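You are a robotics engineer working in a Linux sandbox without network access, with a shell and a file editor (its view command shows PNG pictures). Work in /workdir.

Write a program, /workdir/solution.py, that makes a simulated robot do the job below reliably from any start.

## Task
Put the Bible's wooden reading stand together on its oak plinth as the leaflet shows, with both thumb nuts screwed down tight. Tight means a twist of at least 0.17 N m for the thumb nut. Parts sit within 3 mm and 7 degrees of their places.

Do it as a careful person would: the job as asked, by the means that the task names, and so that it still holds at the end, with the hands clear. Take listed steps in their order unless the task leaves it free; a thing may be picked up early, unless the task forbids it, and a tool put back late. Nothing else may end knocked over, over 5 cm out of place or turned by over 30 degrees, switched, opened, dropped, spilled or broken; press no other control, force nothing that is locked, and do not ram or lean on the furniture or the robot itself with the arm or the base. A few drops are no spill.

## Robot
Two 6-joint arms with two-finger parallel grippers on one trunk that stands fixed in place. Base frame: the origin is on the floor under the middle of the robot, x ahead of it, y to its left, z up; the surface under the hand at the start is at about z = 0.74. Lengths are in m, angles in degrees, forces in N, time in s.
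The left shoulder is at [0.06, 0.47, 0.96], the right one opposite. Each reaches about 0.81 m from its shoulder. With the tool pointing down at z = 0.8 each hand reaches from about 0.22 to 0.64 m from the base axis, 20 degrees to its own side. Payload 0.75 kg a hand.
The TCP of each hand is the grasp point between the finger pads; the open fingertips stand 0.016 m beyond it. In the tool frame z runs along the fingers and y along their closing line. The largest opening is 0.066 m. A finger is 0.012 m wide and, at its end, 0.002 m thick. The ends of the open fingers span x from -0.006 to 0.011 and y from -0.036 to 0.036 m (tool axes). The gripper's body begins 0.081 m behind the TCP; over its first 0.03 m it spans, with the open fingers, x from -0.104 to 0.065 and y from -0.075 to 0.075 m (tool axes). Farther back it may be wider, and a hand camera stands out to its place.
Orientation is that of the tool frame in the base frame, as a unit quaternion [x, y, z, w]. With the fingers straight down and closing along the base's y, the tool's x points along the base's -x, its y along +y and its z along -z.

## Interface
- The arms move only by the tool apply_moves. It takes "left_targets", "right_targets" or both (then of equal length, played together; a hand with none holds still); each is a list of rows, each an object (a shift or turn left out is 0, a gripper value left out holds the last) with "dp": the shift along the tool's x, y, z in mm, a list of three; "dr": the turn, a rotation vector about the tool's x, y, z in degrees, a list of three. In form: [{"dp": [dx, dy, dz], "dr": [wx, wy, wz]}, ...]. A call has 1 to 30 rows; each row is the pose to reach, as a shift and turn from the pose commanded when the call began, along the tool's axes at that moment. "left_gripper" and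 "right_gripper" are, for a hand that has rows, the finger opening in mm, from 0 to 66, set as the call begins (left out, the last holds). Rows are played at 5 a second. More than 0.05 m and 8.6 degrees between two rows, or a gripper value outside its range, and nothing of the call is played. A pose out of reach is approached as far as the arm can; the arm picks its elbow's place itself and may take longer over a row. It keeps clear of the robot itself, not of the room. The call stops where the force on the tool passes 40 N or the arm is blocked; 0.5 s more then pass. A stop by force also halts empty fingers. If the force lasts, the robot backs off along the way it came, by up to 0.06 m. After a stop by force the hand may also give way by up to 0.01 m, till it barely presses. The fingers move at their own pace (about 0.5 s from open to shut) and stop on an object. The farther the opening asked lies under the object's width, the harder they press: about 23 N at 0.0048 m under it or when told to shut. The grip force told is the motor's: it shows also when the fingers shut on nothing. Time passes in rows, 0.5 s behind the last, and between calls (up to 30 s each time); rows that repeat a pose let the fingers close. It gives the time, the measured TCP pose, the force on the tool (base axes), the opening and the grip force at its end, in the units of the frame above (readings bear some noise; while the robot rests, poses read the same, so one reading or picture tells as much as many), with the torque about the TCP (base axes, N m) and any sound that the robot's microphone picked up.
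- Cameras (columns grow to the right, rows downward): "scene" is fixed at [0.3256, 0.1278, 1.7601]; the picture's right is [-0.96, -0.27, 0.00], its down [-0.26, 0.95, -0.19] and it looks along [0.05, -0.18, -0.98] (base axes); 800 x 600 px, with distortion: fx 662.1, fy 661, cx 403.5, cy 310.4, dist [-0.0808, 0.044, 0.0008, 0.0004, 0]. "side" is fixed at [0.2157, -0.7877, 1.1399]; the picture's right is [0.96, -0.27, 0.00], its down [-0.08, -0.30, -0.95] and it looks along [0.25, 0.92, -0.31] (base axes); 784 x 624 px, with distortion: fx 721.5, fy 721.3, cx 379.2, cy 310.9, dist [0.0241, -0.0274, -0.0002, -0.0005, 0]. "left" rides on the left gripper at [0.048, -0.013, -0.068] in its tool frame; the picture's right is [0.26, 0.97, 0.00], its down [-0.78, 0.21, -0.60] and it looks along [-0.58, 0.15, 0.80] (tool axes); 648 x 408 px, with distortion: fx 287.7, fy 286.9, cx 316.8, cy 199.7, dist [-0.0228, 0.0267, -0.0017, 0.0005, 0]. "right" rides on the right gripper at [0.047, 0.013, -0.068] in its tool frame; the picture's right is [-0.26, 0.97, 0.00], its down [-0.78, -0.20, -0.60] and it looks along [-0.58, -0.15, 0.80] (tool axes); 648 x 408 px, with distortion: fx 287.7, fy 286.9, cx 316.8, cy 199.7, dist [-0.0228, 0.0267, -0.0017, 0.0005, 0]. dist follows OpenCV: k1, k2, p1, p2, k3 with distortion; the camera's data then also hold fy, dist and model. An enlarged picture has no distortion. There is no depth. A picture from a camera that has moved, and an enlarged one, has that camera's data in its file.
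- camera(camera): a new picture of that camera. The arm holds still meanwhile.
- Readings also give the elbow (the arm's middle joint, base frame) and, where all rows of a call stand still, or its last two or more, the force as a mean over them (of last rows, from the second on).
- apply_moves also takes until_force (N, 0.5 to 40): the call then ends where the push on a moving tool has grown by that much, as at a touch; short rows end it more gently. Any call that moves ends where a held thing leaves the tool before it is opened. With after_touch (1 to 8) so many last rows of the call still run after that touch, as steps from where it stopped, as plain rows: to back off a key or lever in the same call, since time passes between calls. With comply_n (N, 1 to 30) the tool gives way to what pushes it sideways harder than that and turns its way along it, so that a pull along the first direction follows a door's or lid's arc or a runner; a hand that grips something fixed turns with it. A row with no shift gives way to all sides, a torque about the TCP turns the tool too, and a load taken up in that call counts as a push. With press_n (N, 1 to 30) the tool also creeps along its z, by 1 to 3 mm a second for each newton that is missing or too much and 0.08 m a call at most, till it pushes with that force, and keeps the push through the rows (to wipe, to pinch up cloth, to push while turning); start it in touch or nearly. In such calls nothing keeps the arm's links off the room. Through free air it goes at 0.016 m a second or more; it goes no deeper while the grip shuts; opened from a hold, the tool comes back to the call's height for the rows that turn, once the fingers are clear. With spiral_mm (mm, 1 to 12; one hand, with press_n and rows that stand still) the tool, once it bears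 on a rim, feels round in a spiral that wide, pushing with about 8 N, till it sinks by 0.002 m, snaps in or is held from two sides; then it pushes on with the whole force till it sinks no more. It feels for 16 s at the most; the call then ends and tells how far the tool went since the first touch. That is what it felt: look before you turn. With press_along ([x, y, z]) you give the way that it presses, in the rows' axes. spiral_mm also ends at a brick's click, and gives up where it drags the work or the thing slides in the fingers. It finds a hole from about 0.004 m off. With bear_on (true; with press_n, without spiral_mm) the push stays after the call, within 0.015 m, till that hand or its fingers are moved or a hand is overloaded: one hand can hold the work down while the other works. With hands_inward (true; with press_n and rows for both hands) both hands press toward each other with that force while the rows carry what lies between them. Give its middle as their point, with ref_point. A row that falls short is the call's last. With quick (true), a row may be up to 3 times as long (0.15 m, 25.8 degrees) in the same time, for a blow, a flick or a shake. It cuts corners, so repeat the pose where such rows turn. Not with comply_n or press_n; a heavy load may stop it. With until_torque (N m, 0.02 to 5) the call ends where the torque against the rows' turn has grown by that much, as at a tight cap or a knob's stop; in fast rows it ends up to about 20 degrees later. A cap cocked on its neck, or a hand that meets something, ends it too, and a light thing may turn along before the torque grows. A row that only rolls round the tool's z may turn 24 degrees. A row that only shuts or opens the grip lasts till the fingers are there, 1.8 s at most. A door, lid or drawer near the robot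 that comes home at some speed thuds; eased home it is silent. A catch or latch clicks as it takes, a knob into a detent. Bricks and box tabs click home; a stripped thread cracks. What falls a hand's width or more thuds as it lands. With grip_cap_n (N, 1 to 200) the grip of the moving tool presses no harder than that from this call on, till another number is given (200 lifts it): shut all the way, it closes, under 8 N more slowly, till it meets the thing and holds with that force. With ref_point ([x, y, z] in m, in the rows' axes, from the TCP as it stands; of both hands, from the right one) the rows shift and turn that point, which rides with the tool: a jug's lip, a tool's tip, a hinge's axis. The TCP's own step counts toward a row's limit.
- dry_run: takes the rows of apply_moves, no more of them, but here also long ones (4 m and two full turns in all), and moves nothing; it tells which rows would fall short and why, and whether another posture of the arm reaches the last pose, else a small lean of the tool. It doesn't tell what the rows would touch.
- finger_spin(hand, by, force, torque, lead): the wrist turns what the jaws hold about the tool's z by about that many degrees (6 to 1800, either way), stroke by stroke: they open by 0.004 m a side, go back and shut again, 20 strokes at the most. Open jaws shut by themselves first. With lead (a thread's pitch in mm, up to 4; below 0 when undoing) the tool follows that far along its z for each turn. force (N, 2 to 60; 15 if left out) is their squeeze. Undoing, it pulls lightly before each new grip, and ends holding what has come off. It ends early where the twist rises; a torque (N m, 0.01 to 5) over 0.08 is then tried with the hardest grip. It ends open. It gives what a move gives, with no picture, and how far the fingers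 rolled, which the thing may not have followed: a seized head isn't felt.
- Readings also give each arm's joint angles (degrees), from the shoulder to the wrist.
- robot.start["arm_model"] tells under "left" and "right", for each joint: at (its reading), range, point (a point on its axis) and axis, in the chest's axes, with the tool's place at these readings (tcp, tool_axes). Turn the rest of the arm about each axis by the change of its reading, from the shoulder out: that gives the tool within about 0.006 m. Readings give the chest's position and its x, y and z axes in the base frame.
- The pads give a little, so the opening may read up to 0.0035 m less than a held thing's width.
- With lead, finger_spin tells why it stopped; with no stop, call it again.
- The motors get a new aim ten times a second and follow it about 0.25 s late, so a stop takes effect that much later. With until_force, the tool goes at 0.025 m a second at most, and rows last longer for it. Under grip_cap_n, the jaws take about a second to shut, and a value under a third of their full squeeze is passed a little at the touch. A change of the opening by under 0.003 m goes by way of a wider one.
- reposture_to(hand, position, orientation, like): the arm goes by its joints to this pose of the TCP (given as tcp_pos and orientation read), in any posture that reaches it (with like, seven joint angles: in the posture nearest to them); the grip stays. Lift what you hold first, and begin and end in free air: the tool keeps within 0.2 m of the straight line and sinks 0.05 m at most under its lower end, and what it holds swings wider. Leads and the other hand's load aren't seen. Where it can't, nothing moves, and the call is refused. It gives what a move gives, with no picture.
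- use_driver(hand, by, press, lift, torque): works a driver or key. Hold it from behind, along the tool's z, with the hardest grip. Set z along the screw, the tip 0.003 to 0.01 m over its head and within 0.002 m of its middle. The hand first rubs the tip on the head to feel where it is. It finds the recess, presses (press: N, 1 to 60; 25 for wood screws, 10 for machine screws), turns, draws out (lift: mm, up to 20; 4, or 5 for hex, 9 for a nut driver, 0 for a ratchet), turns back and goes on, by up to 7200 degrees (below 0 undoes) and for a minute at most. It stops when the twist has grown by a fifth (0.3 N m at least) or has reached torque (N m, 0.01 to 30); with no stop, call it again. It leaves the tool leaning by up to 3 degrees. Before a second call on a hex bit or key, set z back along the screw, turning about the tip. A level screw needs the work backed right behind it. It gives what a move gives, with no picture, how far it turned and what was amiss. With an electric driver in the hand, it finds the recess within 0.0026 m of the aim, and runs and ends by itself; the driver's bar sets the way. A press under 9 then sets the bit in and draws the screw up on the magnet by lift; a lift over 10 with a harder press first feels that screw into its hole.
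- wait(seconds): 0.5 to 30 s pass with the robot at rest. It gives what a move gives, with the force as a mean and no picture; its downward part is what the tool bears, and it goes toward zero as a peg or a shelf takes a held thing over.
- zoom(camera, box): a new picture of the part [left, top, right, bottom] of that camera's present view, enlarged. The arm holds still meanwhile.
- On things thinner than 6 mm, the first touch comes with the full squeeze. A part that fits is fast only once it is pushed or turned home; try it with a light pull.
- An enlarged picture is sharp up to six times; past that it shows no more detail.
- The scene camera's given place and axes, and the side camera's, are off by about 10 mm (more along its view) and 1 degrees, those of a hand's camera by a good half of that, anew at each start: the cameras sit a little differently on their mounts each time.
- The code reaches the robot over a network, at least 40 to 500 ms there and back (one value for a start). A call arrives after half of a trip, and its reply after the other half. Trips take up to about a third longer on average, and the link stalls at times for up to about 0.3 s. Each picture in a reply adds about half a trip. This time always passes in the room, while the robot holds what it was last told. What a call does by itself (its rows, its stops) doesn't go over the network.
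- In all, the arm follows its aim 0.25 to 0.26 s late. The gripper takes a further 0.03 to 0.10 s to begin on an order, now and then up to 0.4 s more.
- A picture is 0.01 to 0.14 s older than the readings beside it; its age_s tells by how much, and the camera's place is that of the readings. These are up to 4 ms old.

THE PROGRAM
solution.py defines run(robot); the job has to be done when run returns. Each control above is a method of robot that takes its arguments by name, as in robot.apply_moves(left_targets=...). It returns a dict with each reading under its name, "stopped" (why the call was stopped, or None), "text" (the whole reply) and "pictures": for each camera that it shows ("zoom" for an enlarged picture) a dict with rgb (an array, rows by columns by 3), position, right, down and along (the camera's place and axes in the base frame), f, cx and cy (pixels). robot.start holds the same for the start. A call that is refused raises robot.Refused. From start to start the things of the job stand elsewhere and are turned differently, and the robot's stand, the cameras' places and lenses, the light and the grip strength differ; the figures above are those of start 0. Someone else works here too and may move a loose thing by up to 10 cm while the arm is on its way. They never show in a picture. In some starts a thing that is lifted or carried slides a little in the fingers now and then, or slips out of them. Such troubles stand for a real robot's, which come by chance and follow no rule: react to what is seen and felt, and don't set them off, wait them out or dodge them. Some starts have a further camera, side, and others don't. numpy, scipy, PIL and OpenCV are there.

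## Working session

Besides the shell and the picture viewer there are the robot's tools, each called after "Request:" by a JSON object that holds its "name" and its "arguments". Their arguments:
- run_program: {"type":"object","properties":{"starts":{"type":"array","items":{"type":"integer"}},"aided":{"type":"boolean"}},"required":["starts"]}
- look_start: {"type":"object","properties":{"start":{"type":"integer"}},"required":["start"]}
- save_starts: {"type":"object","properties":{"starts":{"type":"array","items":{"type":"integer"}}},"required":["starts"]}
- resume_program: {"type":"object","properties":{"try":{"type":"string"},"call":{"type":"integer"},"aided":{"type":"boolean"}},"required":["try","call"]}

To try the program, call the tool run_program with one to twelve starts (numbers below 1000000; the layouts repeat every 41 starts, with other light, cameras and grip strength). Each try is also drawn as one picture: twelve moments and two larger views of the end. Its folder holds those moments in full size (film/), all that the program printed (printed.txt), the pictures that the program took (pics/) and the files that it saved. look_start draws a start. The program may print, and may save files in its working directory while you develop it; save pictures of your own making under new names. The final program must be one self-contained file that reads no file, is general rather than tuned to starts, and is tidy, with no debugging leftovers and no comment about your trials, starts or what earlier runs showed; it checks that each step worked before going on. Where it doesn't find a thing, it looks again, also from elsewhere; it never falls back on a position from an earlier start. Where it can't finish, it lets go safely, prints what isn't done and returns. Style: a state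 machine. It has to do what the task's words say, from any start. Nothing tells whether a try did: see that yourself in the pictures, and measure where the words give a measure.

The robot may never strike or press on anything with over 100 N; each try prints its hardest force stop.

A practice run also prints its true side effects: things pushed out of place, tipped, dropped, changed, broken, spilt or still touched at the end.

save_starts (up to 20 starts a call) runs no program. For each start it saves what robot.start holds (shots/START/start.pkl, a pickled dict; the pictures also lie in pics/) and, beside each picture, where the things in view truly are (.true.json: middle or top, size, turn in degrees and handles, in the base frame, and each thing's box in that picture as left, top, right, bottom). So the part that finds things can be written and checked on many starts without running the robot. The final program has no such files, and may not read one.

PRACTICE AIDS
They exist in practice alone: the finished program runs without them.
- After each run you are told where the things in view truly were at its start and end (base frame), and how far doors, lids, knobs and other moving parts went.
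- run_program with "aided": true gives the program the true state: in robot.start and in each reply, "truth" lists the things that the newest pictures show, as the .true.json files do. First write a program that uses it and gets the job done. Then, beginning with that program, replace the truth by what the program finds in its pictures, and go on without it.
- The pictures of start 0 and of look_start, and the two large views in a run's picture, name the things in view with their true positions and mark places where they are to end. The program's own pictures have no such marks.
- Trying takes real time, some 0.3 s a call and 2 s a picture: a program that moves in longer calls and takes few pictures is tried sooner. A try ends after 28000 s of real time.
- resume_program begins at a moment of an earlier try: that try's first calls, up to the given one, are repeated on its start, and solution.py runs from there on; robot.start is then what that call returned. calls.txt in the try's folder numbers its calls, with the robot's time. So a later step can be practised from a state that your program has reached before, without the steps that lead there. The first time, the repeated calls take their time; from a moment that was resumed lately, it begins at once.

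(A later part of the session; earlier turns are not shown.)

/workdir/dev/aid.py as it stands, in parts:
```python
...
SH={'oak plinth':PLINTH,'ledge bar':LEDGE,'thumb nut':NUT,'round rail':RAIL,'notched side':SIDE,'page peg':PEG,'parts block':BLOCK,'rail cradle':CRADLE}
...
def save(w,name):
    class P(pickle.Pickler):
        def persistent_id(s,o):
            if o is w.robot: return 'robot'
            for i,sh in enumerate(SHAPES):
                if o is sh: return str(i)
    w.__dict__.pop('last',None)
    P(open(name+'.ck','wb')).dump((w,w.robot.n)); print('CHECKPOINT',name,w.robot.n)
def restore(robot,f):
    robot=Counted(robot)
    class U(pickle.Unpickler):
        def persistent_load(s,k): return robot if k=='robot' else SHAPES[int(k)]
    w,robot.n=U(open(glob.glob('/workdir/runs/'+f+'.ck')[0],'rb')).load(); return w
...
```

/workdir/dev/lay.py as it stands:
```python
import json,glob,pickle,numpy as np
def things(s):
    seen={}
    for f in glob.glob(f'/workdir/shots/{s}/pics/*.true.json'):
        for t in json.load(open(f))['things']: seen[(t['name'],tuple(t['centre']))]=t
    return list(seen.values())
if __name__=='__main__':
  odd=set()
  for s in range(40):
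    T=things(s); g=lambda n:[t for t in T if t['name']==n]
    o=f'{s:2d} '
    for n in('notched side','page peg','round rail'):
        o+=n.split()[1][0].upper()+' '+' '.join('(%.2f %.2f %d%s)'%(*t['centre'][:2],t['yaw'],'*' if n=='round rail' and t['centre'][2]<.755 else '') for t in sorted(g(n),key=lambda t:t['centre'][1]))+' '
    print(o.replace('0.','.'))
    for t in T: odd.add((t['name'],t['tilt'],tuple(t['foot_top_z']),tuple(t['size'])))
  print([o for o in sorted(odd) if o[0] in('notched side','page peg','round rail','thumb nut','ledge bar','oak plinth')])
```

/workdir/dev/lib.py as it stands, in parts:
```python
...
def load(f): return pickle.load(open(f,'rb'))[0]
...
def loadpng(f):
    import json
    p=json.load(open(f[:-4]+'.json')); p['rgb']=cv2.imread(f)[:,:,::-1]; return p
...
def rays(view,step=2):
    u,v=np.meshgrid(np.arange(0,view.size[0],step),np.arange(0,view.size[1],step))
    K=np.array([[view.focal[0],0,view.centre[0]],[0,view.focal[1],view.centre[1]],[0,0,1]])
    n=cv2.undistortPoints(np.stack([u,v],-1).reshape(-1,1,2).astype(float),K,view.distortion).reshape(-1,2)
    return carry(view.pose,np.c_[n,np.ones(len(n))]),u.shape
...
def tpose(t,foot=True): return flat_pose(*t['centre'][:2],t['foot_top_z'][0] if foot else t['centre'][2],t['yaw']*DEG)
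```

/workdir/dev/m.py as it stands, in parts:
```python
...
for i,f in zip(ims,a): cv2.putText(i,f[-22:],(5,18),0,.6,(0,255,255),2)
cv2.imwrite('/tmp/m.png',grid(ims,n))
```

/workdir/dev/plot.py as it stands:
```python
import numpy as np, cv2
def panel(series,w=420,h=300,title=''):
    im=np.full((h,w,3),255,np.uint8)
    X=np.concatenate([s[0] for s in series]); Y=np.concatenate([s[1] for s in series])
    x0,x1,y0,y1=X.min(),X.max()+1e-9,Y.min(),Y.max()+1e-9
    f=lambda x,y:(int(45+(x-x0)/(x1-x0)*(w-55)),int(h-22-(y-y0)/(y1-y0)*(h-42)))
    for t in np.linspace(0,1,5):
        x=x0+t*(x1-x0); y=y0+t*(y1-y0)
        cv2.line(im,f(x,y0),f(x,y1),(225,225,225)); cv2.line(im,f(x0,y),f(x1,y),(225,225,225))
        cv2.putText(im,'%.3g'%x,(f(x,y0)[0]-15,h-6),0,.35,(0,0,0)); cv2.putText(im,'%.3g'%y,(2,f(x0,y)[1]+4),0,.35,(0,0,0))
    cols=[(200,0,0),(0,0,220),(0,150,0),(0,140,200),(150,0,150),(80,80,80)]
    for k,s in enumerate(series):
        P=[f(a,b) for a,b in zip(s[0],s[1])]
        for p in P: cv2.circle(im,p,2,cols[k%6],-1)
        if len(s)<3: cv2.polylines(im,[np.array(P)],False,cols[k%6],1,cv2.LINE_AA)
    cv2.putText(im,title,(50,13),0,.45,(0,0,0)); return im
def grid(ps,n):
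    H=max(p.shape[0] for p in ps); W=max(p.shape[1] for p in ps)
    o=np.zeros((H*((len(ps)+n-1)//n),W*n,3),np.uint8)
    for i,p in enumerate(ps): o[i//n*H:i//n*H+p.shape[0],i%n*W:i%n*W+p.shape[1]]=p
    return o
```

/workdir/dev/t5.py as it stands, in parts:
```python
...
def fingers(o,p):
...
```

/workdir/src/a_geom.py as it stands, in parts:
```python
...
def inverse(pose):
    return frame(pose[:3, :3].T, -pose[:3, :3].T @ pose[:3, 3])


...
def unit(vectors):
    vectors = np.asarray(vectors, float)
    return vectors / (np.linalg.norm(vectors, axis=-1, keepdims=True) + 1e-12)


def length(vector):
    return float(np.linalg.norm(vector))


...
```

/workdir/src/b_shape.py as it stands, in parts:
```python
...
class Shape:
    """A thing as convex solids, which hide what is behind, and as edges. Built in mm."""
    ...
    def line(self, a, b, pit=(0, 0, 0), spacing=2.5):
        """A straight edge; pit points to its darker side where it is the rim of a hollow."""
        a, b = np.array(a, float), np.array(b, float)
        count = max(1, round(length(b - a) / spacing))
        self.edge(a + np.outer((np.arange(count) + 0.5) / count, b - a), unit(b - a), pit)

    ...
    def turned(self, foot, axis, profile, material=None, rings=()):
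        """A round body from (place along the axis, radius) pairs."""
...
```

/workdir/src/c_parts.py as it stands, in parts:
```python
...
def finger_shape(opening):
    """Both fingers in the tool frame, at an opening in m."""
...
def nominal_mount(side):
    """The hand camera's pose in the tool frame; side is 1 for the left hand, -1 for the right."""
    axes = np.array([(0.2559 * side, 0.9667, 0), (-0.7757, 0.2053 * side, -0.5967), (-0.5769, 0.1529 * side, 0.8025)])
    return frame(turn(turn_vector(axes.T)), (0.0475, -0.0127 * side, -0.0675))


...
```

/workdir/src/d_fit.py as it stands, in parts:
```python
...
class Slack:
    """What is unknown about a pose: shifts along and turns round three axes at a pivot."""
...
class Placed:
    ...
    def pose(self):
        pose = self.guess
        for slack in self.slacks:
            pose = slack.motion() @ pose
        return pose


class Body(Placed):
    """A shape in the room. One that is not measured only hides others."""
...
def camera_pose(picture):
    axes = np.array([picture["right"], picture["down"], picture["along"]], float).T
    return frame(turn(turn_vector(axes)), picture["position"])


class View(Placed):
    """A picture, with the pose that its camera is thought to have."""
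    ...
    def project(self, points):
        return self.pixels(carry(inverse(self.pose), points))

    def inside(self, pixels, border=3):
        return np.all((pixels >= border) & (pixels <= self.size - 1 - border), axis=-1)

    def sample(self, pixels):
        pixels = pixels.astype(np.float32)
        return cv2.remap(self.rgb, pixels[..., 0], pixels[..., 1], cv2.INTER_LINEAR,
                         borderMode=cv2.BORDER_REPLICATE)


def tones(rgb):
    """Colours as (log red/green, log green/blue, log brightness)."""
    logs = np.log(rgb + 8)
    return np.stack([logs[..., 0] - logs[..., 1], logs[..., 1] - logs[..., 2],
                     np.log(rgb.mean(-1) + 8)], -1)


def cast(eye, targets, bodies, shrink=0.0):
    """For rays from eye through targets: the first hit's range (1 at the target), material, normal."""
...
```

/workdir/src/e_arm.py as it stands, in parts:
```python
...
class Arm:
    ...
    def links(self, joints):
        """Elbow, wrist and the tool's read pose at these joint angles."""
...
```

Request:
{"name": "resume_program", "arguments": {"try": "018_start37", "call": 121, "aided": true}}

```text
start 37: the program ran to its end; ended at 194 s after 37 calls; force stops 0; side effects: none; picture: runs/019_start37/film.png
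truly, at the start (base frame, m): oak plinth middle [0.504, -0.172, 0.762], turned -92.0 degrees; notched side middle [0.578, 0.078, 0.816], turned -90.0 degrees; page peg middle [0.549, 0.143, 0.775], turned -90.0 degrees; notched side middle [0.578, 0.018, 0.816], turned -90.0 degrees; page peg middle [0.605, 0.143, 0.775], turned -90.0 degrees; round rail middle [0.281, 0.107, 0.748], turned -88.0 degrees; round rail middle [0.381, 0.176, 0.76], turned -108.0 degrees; round rail middle [0.427, 0.162, 0.76], turned -108.0 degrees; ledge bar middle [0.355, -0.163, 0.747], turned -103.0 degrees; thumb nut middle [0.272, -0.116, 0.747], turned -44.0 degrees; thumb nut middle [0.242, 0.143, 0.747], turned 105.0 degrees; rail cradle middle [0.381, 0.176, 0.75], turned -108.0 degrees; bronze altar middle [0.303, 0.359, 0.758], turned -97.0 degrees; wash basin middle [0.377, 0.359, 0.757], turned -90.0 degrees; pillar middle [0.454, 0.359, 0.786], turned -90.0 degrees; basin rest middle [0.377, 0.359, 0.747], turned -90.0 degrees
truly, at the end (base frame, m): oak plinth middle [0.5, -0.173, 0.762], turned -94.0 degrees; notched side middle [0.578, 0.078, 0.816], turned -90.0 degrees; page peg middle [0.549, 0.143, 0.775], turned -90.0 degrees; notched side middle [0.578, 0.018, 0.816], turned -90.0 degrees; page peg middle [0.605, 0.143, 0.775], turned -90.0 degrees; round rail middle [0.281, 0.107, 0.748], turned -88.0 degrees; round rail middle [0.381, 0.176, 0.76], turned -108.0 degrees; round rail middle [0.427, 0.162, 0.76], turned -108.0 degrees; ledge bar middle [0.443, -0.168, 0.766], turned -94.0 degrees; thumb nut middle [0.436, -0.271, 0.78], turned -105.0 degrees; thumb nut middle [0.242, 0.143, 0.747], turned 105.0 degrees; tin lid middle [0.565, -0.39, 0.749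], turned 90.0 degrees; flask cap middle [0.565, -0.465, 0.748], turned 90.0 degrees; bread tin middle [0.655, -0.39, 0.755], turned -90.0 degrees; lampstand middle [0.34, 0.49, 0.767], turned -84.0 degrees; bread table middle [0.34, 0.56, 0.758], turned -94.0 degrees
22.2
56 55.3 [-0.19, 0.1, 0.05] [2.8, 1.2, -0.4] 0.0234 21.9 None []
61 60.6 [-0.16, 0.1, 0.06] [3.4, 0.7, -0.6] 0.0234 21.8 None []
66 65.6 [-0.22, 0.14, 0.06] [3.2, 1.0, -1.1] 0.0234 21.7 ([0.499, -0.173, 0.763], -94.0) []
71 70.6 [-0.25, 0.15, 0.09] [3.7, 1.4, 0.2] 0.0234 22.3 None []
76 75.5 [-0.27, 0.24, 0.04] [5.1, 0.9, 0.4] 0.0234 21.9 None []
81 80.7 [-0.23, 0.14, 0.11] [4.2, 1.7, -0.5] 0.0234 21.8 ([0.499, -0.173, 0.763], -94.0) []
86 85.7 [-0.11, 0.02, 0.13] [-0.2, -0.4, -0.2] 0.0234 22.1 None []
91 90.1 [-0.07, -0.03, 0.17] [0.0, -1.1, -0.1] 0.0234 22.3 None []
96 95.0 [-0.09, 0.0, 0.21] [-1.2, -0.9, 0.3] 0.0234 22.0 ([0.5, -0.173, 0.763], -94.0) []
101 99.7 [-0.06, -0.12, 0.24] [-0.6, -1.6, 0.4] 0.0234 21.7 None []
106 104.6 [-0.15, 0.06, 0.26] [2.6, 1.2, -0.7] 0.0234 21.9 None []
111 109.3 [0.04, -0.19, 0.31] [-2.6, -1.0, 0.0] 0.0234 22.2 ([0.5, -0.172, 0.763], -94.0) []
116 114.1 [-0.01, -0.14, 0.38] [-4.1, -2.1, -0.1] 0.0234 21.7 None []
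121 119.6 [-0.05, -0.06, 0.28] [-3.1, -2.4, 0.0] 0.0238 21.9 None []
126 124.8 [-0.12, 0.0, 0.3] [-2.6, -1.1, -0.9] 0.0242 22.0 ([0.5, -0.172, 0.762], -94.0) []
131 130.2 [-0.22, 0.24, 0.17] [3.0, 1.9, 0.4] 0.0242 21.8 None []
136 135.7 [-0.24, 0.2, 0.1] [0.7, 0.8, -0.3] 0.0238 21.9 None []
141 140.3 [-0.25, 0.27, 0.16] [4.5, 2.8, 0.1] 0.0234 21.3 ([0.5, -0.172, 0.762], -94.0) []
146 144.5 [-0.24, 0.27, 0.25] [4.7, 1.8, 0.6] 0.0234 22.4 None []
140 141.3 [-0.13, 0.24, -0.25] [0.7, 1.4, -0.2] 0.0234 21.9 None []
135 137.2 [-0.01, 0.22, -0.31] [1.2, 1.3, 0.2] 0.0234 22.0 ([0.5, -0.173, 0.762], -94.0) []
130 131.4 [0.1, -0.41, -0.11] [-5.6, -2.6, 0.0] 0.0234 22.0 None []
125 126.5 [-0.08, 0.33, -0.31] [3.5, 1.9, -0.5] 0.0234 21.8 None []
120 121.7 [0.09, 0.1, -0.22] [0.9, 0.1, 0.9] 0.0234 21.8 ([0.5, -0.173, 0.762], -94.0) []
115 115.6 [0.04, -0.34, 0.01] [-1.3, -0.8, 0.8] 0.0234 22.1 None []
```

```bash
cd /workdir; head -14 runs/019_start37/printed.txt
```

```text
22.2
56 55.3 [-0.19, 0.1, 0.05] [2.8, 1.2, -0.4] 0.0234 21.9 None []
61 60.6 [-0.16, 0.1, 0.06] [3.4, 0.7, -0.6] 0.0234 21.8 None []
66 65.6 [-0.22, 0.14, 0.06] [3.2, 1.0, -1.1] 0.0234 21.7 ([0.499, -0.173, 0.763], -94.0) []
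71 70.6 [-0.25, 0.15, 0.09] [3.7, 1.4, 0.2] 0.0234 22.3 None []
76 75.5 [-0.27, 0.24, 0.04] [5.1, 0.9, 0.4] 0.0234 21.9 None []
81 80.7 [-0.23, 0.14, 0.11] [4.2, 1.7, -0.5] 0.0234 21.8 ([0.499, -0.173, 0.763], -94.0) []
86 85.7 [-0.11, 0.02, 0.13] [-0.2, -0.4, -0.2] 0.0234 22.1 None []
91 90.1 [-0.07, -0.03, 0.17] [0.0, -1.1, -0.1] 0.0234 22.3 None []
96 95.0 [-0.09, 0.0, 0.21] [-1.2, -0.9, 0.3] 0.0234 22.0 ([0.5, -0.173, 0.763], -94.0) []
101 99.7 [-0.06, -0.12, 0.24] [-0.6, -1.6, 0.4] 0.0234 21.7 None []
106 104.6 [-0.15, 0.06, 0.26] [2.6, 1.2, -0.7] 0.0234 21.9 None []
111 109.3 [0.04, -0.19, 0.31] [-2.6, -1.0, 0.0] 0.0234 22.2 ([0.5, -0.172, 0.763], -94.0) []
116 114.1 [-0.01, -0.14, 0.38] [-4.1, -2.1, -0.1] 0.0234 21.7 None []
```

```bash
cd /workdir
cat > dev/t9.py <<'E'
from lib import *
from lay import things
ims=[]
for s in map(int,sys.argv[1:]):
    v=View(loadpng(f'/workdir/shots/{s}/pics/000_scene.png'))
    xs=np.arange(800,150,-2.5); ys=np.arange(500,-750,-2.5); Y,X=np.meshgrid(ys,xs)
    px=v.project(np.stack([X,Y,X*0+745],-1)*MM); o=(v.sample(px)[:,:,::-1]*v.inside(px,0)[...,None]).astype(np.uint8).copy()
    for x in range(200,800,100): cv2.line(o,(0,int((800-x)/2.5)),(6,int((800-x)/2.5)),(0,0,255))
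    for y in range(-700,500,100): cv2.line(o,(int((500-y)/2.5),0),(int((500-y)/2.5),12 if y==0 else 5),(0,0,255))
    cv2.circle(o,(int(970/2.5),int(740/2.5)),int(570/2.5),(0,255,255),1)
    cv2.putText(o,'%d %s'%(s,v.pose[:3,3].round(2)),(5,250),0,.4,(0,255,255)); ims.append(o)
cv2.imwrite('/tmp/m.png',grid(ims,3))
E
cd dev; ls ../shots/1/pics; python3 t9.py 1 2 3 4 5 6 8 10 11 12 13 14 17 18 19
```

```text
000_left.json
000_left.png
000_left.true.json
000_right.json
000_right.png
000_right.true.json
000_scene.json
000_scene.png
000_scene.true.json
000_side.json
000_side.png
000_side.true.json
```

View /tmp/m.png

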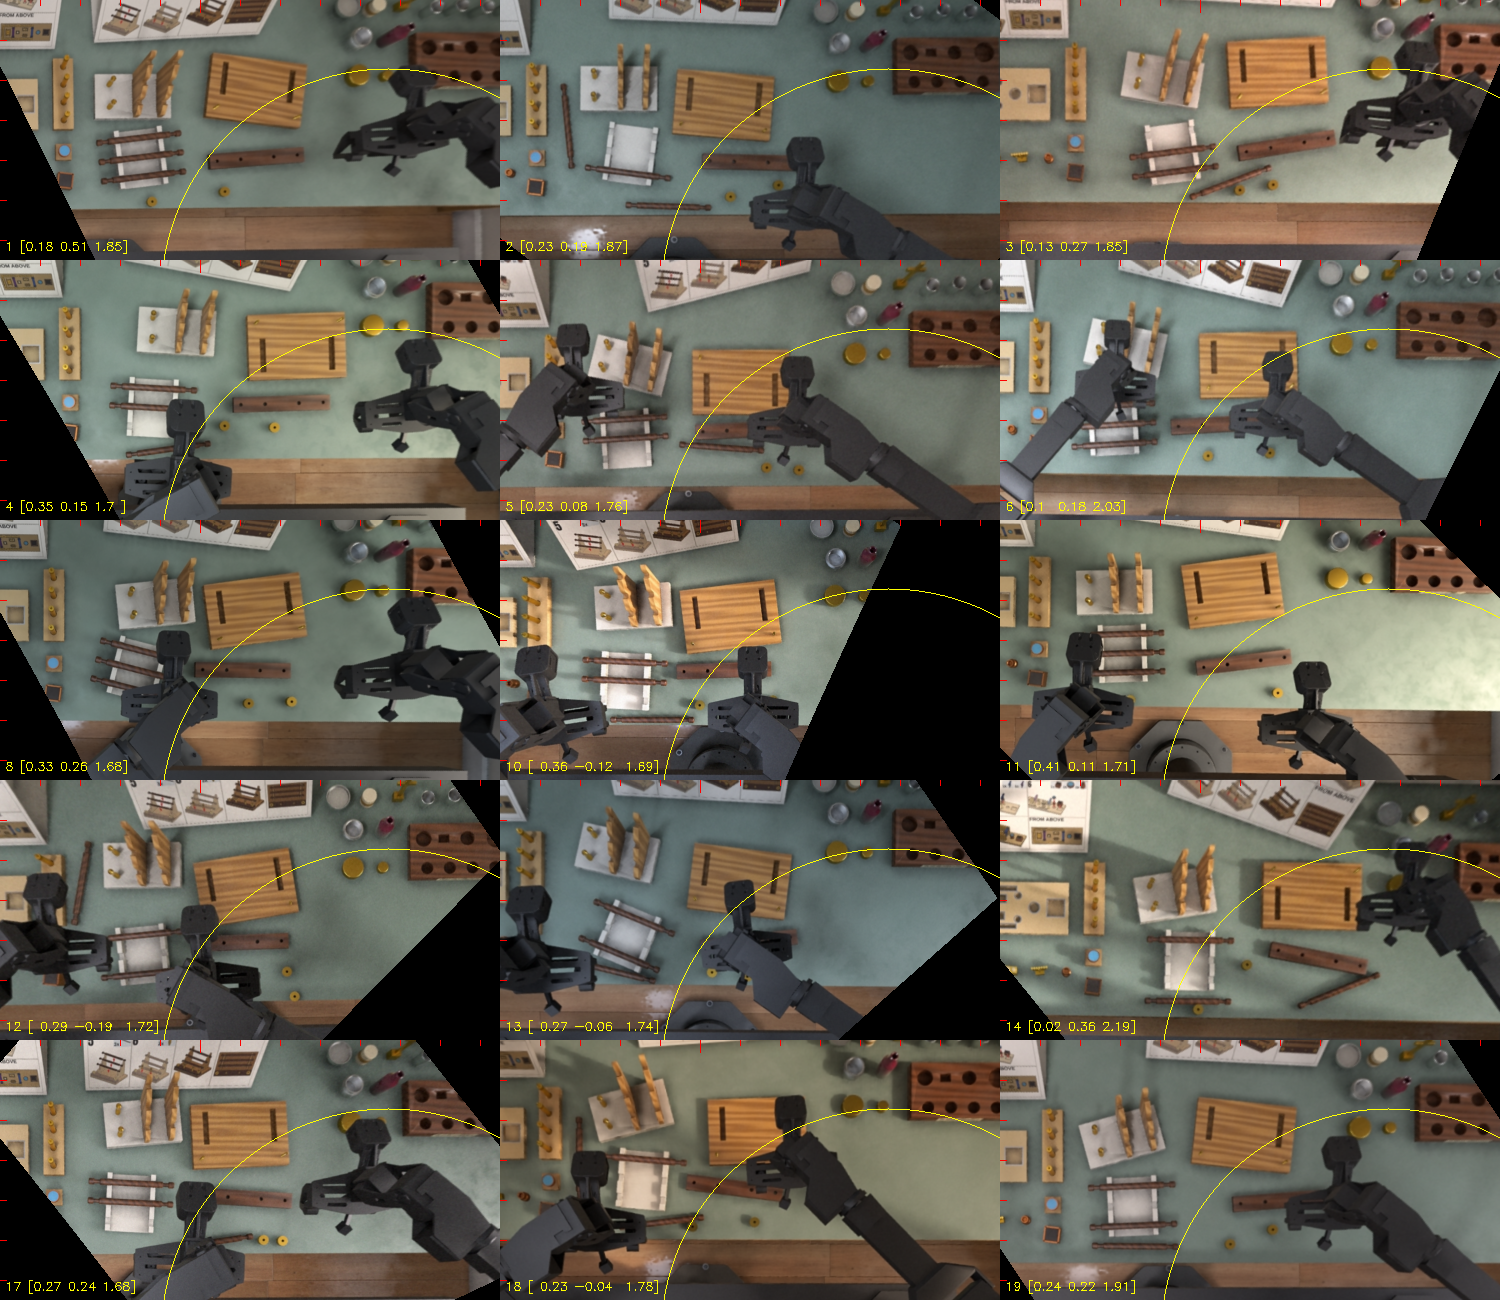

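```bash
cd /workdir/dev; cat > t10.py <<'E'
from lib import *
from lay import things
from aid import SH
import json
print({t['name']:t['size'] for s in range(6) for t in things(s) if t['name'] not in SH})
def bodies(s): return [Body(SH[t['name']],tpose(t,t['name']!='round rail')) for t in things(s) if t['name'] in SH]
D=[]
for s in range(40):
  st=pickle.load(open(f'/workdir/shots/{s}/start.pkl','rb'))
  class Rb: start=st
  arms=[Arm(Rb,n) for n in('left','right')]
  hide=[]
  for a in arms:
    e,wr,T=a.links(a.joints); sh=Shape(BLACK)
    for p,q in((a.shoulder,e),(e,wr)): sh.turned(p/MM,unit(q-p),[(-50,60),(length(q-p)/MM+50,60)])
    hide+=[Body(sh,np.eye(4),measured=False),Body(PALM,T,measured=False,margin=.02),Body(finger_shape(.066),T,measured=False,margin=.01)]
  for cam in('scene','left','right'):
    p=st['pictures'][cam]; sl=Slack(p['position'],10,1 if cam=='scene' else 3); v=View(p,None,[sl]); B=bodies(s)
    H=hide if cam=='scene' else [Body(finger_shape(.066),camera_pose(p)@inverse(nominal_mount(1 if cam=='left' else -1)),[sl],measured=False,margin=.012)]
    try: fit([(v,B+H)],30 if cam=='scene' else 50)
    except Exception as ex: continue
    seen=sum(b.seen for b in B); sup=sum(b.seen*b.support for b in B)/(seen+1e-9)
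    if sup<.55 or seen<150: continue
    t,sh=rays(v,2); eye=v.pose[:3,3]; r,m,n=cast(eye,t,B+H); m=m.reshape(sh).astype(np.uint8)
    g=eye+(t-eye)*((TABLE-eye[2])/np.minimum(t[:,2]-eye[2],-1e-3))[:,None]
    pl=[b for b in B if b.shape is PLINTH][0].guess[:3,3]
    region=((g[:,0]>.31)&(g[:,0]<pl[0]-.03)&(g[:,1]<.25)&(g[:,1]>-.6)).reshape(sh)
    T=tones(v.rgb[::2,::2]); k=np.ones((3,3),np.uint8)
    masks={c:cv2.erode((m==c).astype(np.uint8),k)>0 for c in range(5)}; masks[0]&=region
    if masks[0].sum()<500: continue
    ref=np.median(T[masks[0]],0)
    if cam=='scene':
        tt=cast(eye,t,[Body(PALM,h.guess,margin=-.008) for h in hide if h.shape is PALM])[1].reshape(sh); masks[5]=tt==BLACK
    else:
        masks[5]=cast(eye,t,[Body(H[0].shape,H[0].pose,margin=-.005)])[1].reshape(sh)==BLACK
    D.append((s,cam,ref,{c:T[masks[c]][np.random.permutation(masks[c].sum())[:300]] for c in range(6)}))
    if cam=='scene': print(s,'%.2f'%sup,ref.round(2),(sl.scale@sl.value/np.r_[[MM]*3,[DEG]*3]).round(1))
pickle.dump(D,open('/tmp/col.pkl','wb')); print(len(D))
E
time python3 t10.py
```

```text
{'pillar': [0.012, 0.012, 0.08], 'wash basin': [0.03, 0.03, 0.022], 'bread table': [0.03, 0.016, 0.036], 'lampstand': [0.039, 0.014, 0.054], 'tabernacle base': [0.33, 0.125, 0.018], 'tin lid': [0.053, 0.053, 0.018], 'basin foot': [0.022, 0.022, 0.028], 'bronze altar': [0.038, 0.038, 0.036], 'flask cap': [0.027, 0.027, 0.016], 'basin rest': [0.04, 0.04, 0.014]}
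0 0.90 [-0.11  0.02  4.96] [-5.8 -9.7 12.7  0.6  0.4 -0.2]
1 0.85 [-0.09  0.07  4.84] [  9.2 -11.2   1.4  -1.    0.   -0.6]
2 0.89 [-0.14  0.02  4.72] [ 3.4 -5.4 -2.9  0.4 -0.9 -0.1]
3 0.87 [-0.01  0.1   4.96] [ -3.2   1.9 -11.4  -0.3   0.4   0.3]
4 0.87 [-0.11  0.1   4.99] [-5.1 -8.2 -2.4 -0.4  0.8 -0.2]
5 0.85 [-0.06  0.08  4.81] [-1.6  0.1  8.5 -0.1 -0.1 -0.2]
6 0.87 [-0.13  0.03  4.99] [13.9 -2.7 -2.3  0.2 -0.2  0.8]
7 0.89 [-0.06  0.07  4.98] [ 3.9 -1.9 -8.4 -0.5 -0.8 -0.1]
8 0.87 [-0.1   0.09  4.77] [ 1.3  6.2  4.  -0.8  0.9  0.3]
9 0.85 [-0.11  0.05  5.08] [11.5 -2.1 18.4  0.4 -0.1 -0.3]
10 0.88 [-0.07  0.08  5.02] [ 3.2 -7.8 20.9  0.3  0.3  0.2]
11 0.87 [-0.04  0.14  5.11] [ 9.9  6.4 15.6 -0.3  0.4  0.8]
12 0.87 [-0.09  0.09  4.74] [ 3.2 -3.  11.2 -0.1  1.  -0.9]
13 0.86 [-0.14  0.    4.82] [10.8 -5.1 -3.4 -0.1  0.8  0.5]
14 0.86 [-0.07  0.1   4.88] [ 27.6 -15.7 -16.1   0.    0.2   0.9]
15 0.89 [-0.08  0.07  4.92] [ 6.2 -9.8  5.1  0.1  0.1 -0.2]
16 0.88 [-0.1   0.05  4.92] [ 9.8  0.3 -2.3 -0.6  0.6  0.8]
17 0.87 [-0.08  0.06  4.98] [ 1.9  6.1  3.5 -0.8 -1.  -0.2]
18 0.87 [-0.    0.18  4.84] [ 1.3 -3.7  5.  -0.5  1.1  0.1]
19 0.85 [-0.08  0.06  4.79] [  0.3 -12.3 -16.5   0.2   0.5   0. ]
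20 0.89 [-0.14  0.01  5.15] [ 2.6 -0.8 -6.7 -0.5 -0.1  0.4]
21 0.85 [-0.12  0.1   4.82] [5.2 5.4 2.8 0.5 1.  0.2]
22 0.83 [-0.11  0.04  4.76] [  0.8   3.6 -14.2   0.3  -0.3   0.1]
23 0.86 [-0.13  0.06  4.76] [ 6.9 -8.8  8.7  0.9  1.1  0.7]
24 0.85 [-0.11  0.07  4.79] [ 0.9  5.8  0.2 -0.   0.1  0.7]
25 0.91 [-0.11  0.06  4.99] [ 4.9 -3.6 17.6  0.3  0.4 -0.9]
26 0.87 [-0.09  0.12  4.51] [-5.4 -0.1 15.4 -0.1  1.  -0.3]
27 0.84 [-0.09 -0.03  4.63] [ 0.7  4.1 11.8  0.4 -0.6 -0.8]
28 0.86 [-0.13  0.06  4.8 ] [-4.7 -7.8 -4.5 -0.1 -0.4 -0.1]
29 0.88 [-0.07  0.05  4.79] [ 11.1 -14.   -9.5   0.3  -1.4   0.2]
30 0.84 [-0.08  0.02  4.86] [-0.2 -4.2 -7.2  0.8  0.3  0.9]
31 0.92 [-0.09  0.13  4.8 ] [  3.  -15.4 -19.7   0.4   0.5   0.1]
32 0.84 [-0.07  0.12  4.91] [ 8.4 -1.5  8.1  0.2  0.5  0.8]
33 0.86 [-0.11  0.08  4.83] [ 2.7  4.5 -9.7  0.2  0.6  0.1]
34 0.86 [-0.2  -0.02  4.76] [-0.7 -1.5 -3.8 -1.  -0.2 -0.8]
35 0.84 [-0.06  0.1   5.07] [ 4.9  2.6 11.5 -1.   0.5 -0. ]
36 0.88 [-0.08  0.07  4.87] [-5.5  0.2 -5.3 -0.3 -0.4 -0.1]
37 0.86 [-0.14  0.02  4.63] [ 2.5 10.   6.3 -0.5  0.8 -0.7]
38 0.87 [-0.15  0.06  4.94] [ 6.2 -2.8  0.1  0.5  0.3  1.3]
39 0.90 [-0.14  0.05  4.85] [ 6.9  0.1  0.9  0.1  0.4 -0.7]
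109
real	0m45.166s
user	1m10.731s
sys	0m1.111s
```

```bash
cd /workdir/dev; cat > t11.py <<'E'
from lib import *
D=pickle.load(open('/tmp/col.pkl','rb'))
print('ref spread',np.array([d[2] for d in D]).mean(0),np.array([d[2] for d in D]).std(0))
X={c:np.vstack([d[3][c]-d[2] for d in D]) for c in range(6)}
cols=[(0,160,0),(0,140,255),(30,30,150),(0,220,220),(255,100,100),(0,0,0)]
ps=[]
for a,b in((0,1),(0,2),(1,2)):
    im=np.full((500,500,3),255,np.uint8); lo=np.array([-.3,-.4,-2.2]); hi=np.array([1,1.6,.9])
    for k in range(1500):
      for c in range(6):
        x=X[c][np.random.randint(len(X[c]))]; u=(x-lo)/(hi-lo)*500; cv2.circle(im,(int(u[a]),500-int(u[b])),1,cols[c],-1)
    ps.append(im)
cv2.imwrite('/tmp/m.png',grid(ps,3))
for c in range(6):
    x=X[c]; m=np.median(x,0); C=np.cov(x.T)
    for it in range(6):
        d=np.einsum('ni,ij,nj->n',x-m,np.linalg.inv(C),x-m); k=d<9; m=x[k].mean(0); C=np.cov(x[k].T)*1.1
    s=np.sqrt(np.diag(C)); print(c,len(x),k.mean().round(2),m.round(2),s.round(3),(C/np.outer(s,s))[[0,0,1],[1,2,2]].round(2))
E
python3 t11.py
```

```text
ref spread [-0.096  0.069  4.885] [0.041 0.04  0.141]
0 32700 0.83 [-0.  0. -0.] [0.01  0.011 0.11 ] [ 0.16  0.09 -0.23]
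1 29788 0.85 [ 0.4   0.4  -0.06] [0.027 0.042 0.148] [ 0.49 -0.46 -0.24]
2 31775 0.93 [ 0.38  0.09 -0.47] [0.058 0.066 0.188] [ 0.92 -0.47 -0.48]
3 6049 0.78 [ 0.32  0.8  -0.21] [0.031 0.071 0.239] [ 0.66 -0.33 -0.22]
4 22910 0.81 [ 0.12 -0.04  0.28] [0.011 0.014 0.227] [ 0.38 -0.25 -0.18]
5 32700 0.78 [ 0.12 -0.06 -1.1 ] [0.03  0.046 0.379] [ 0.57 -0.34 -0.36]
```

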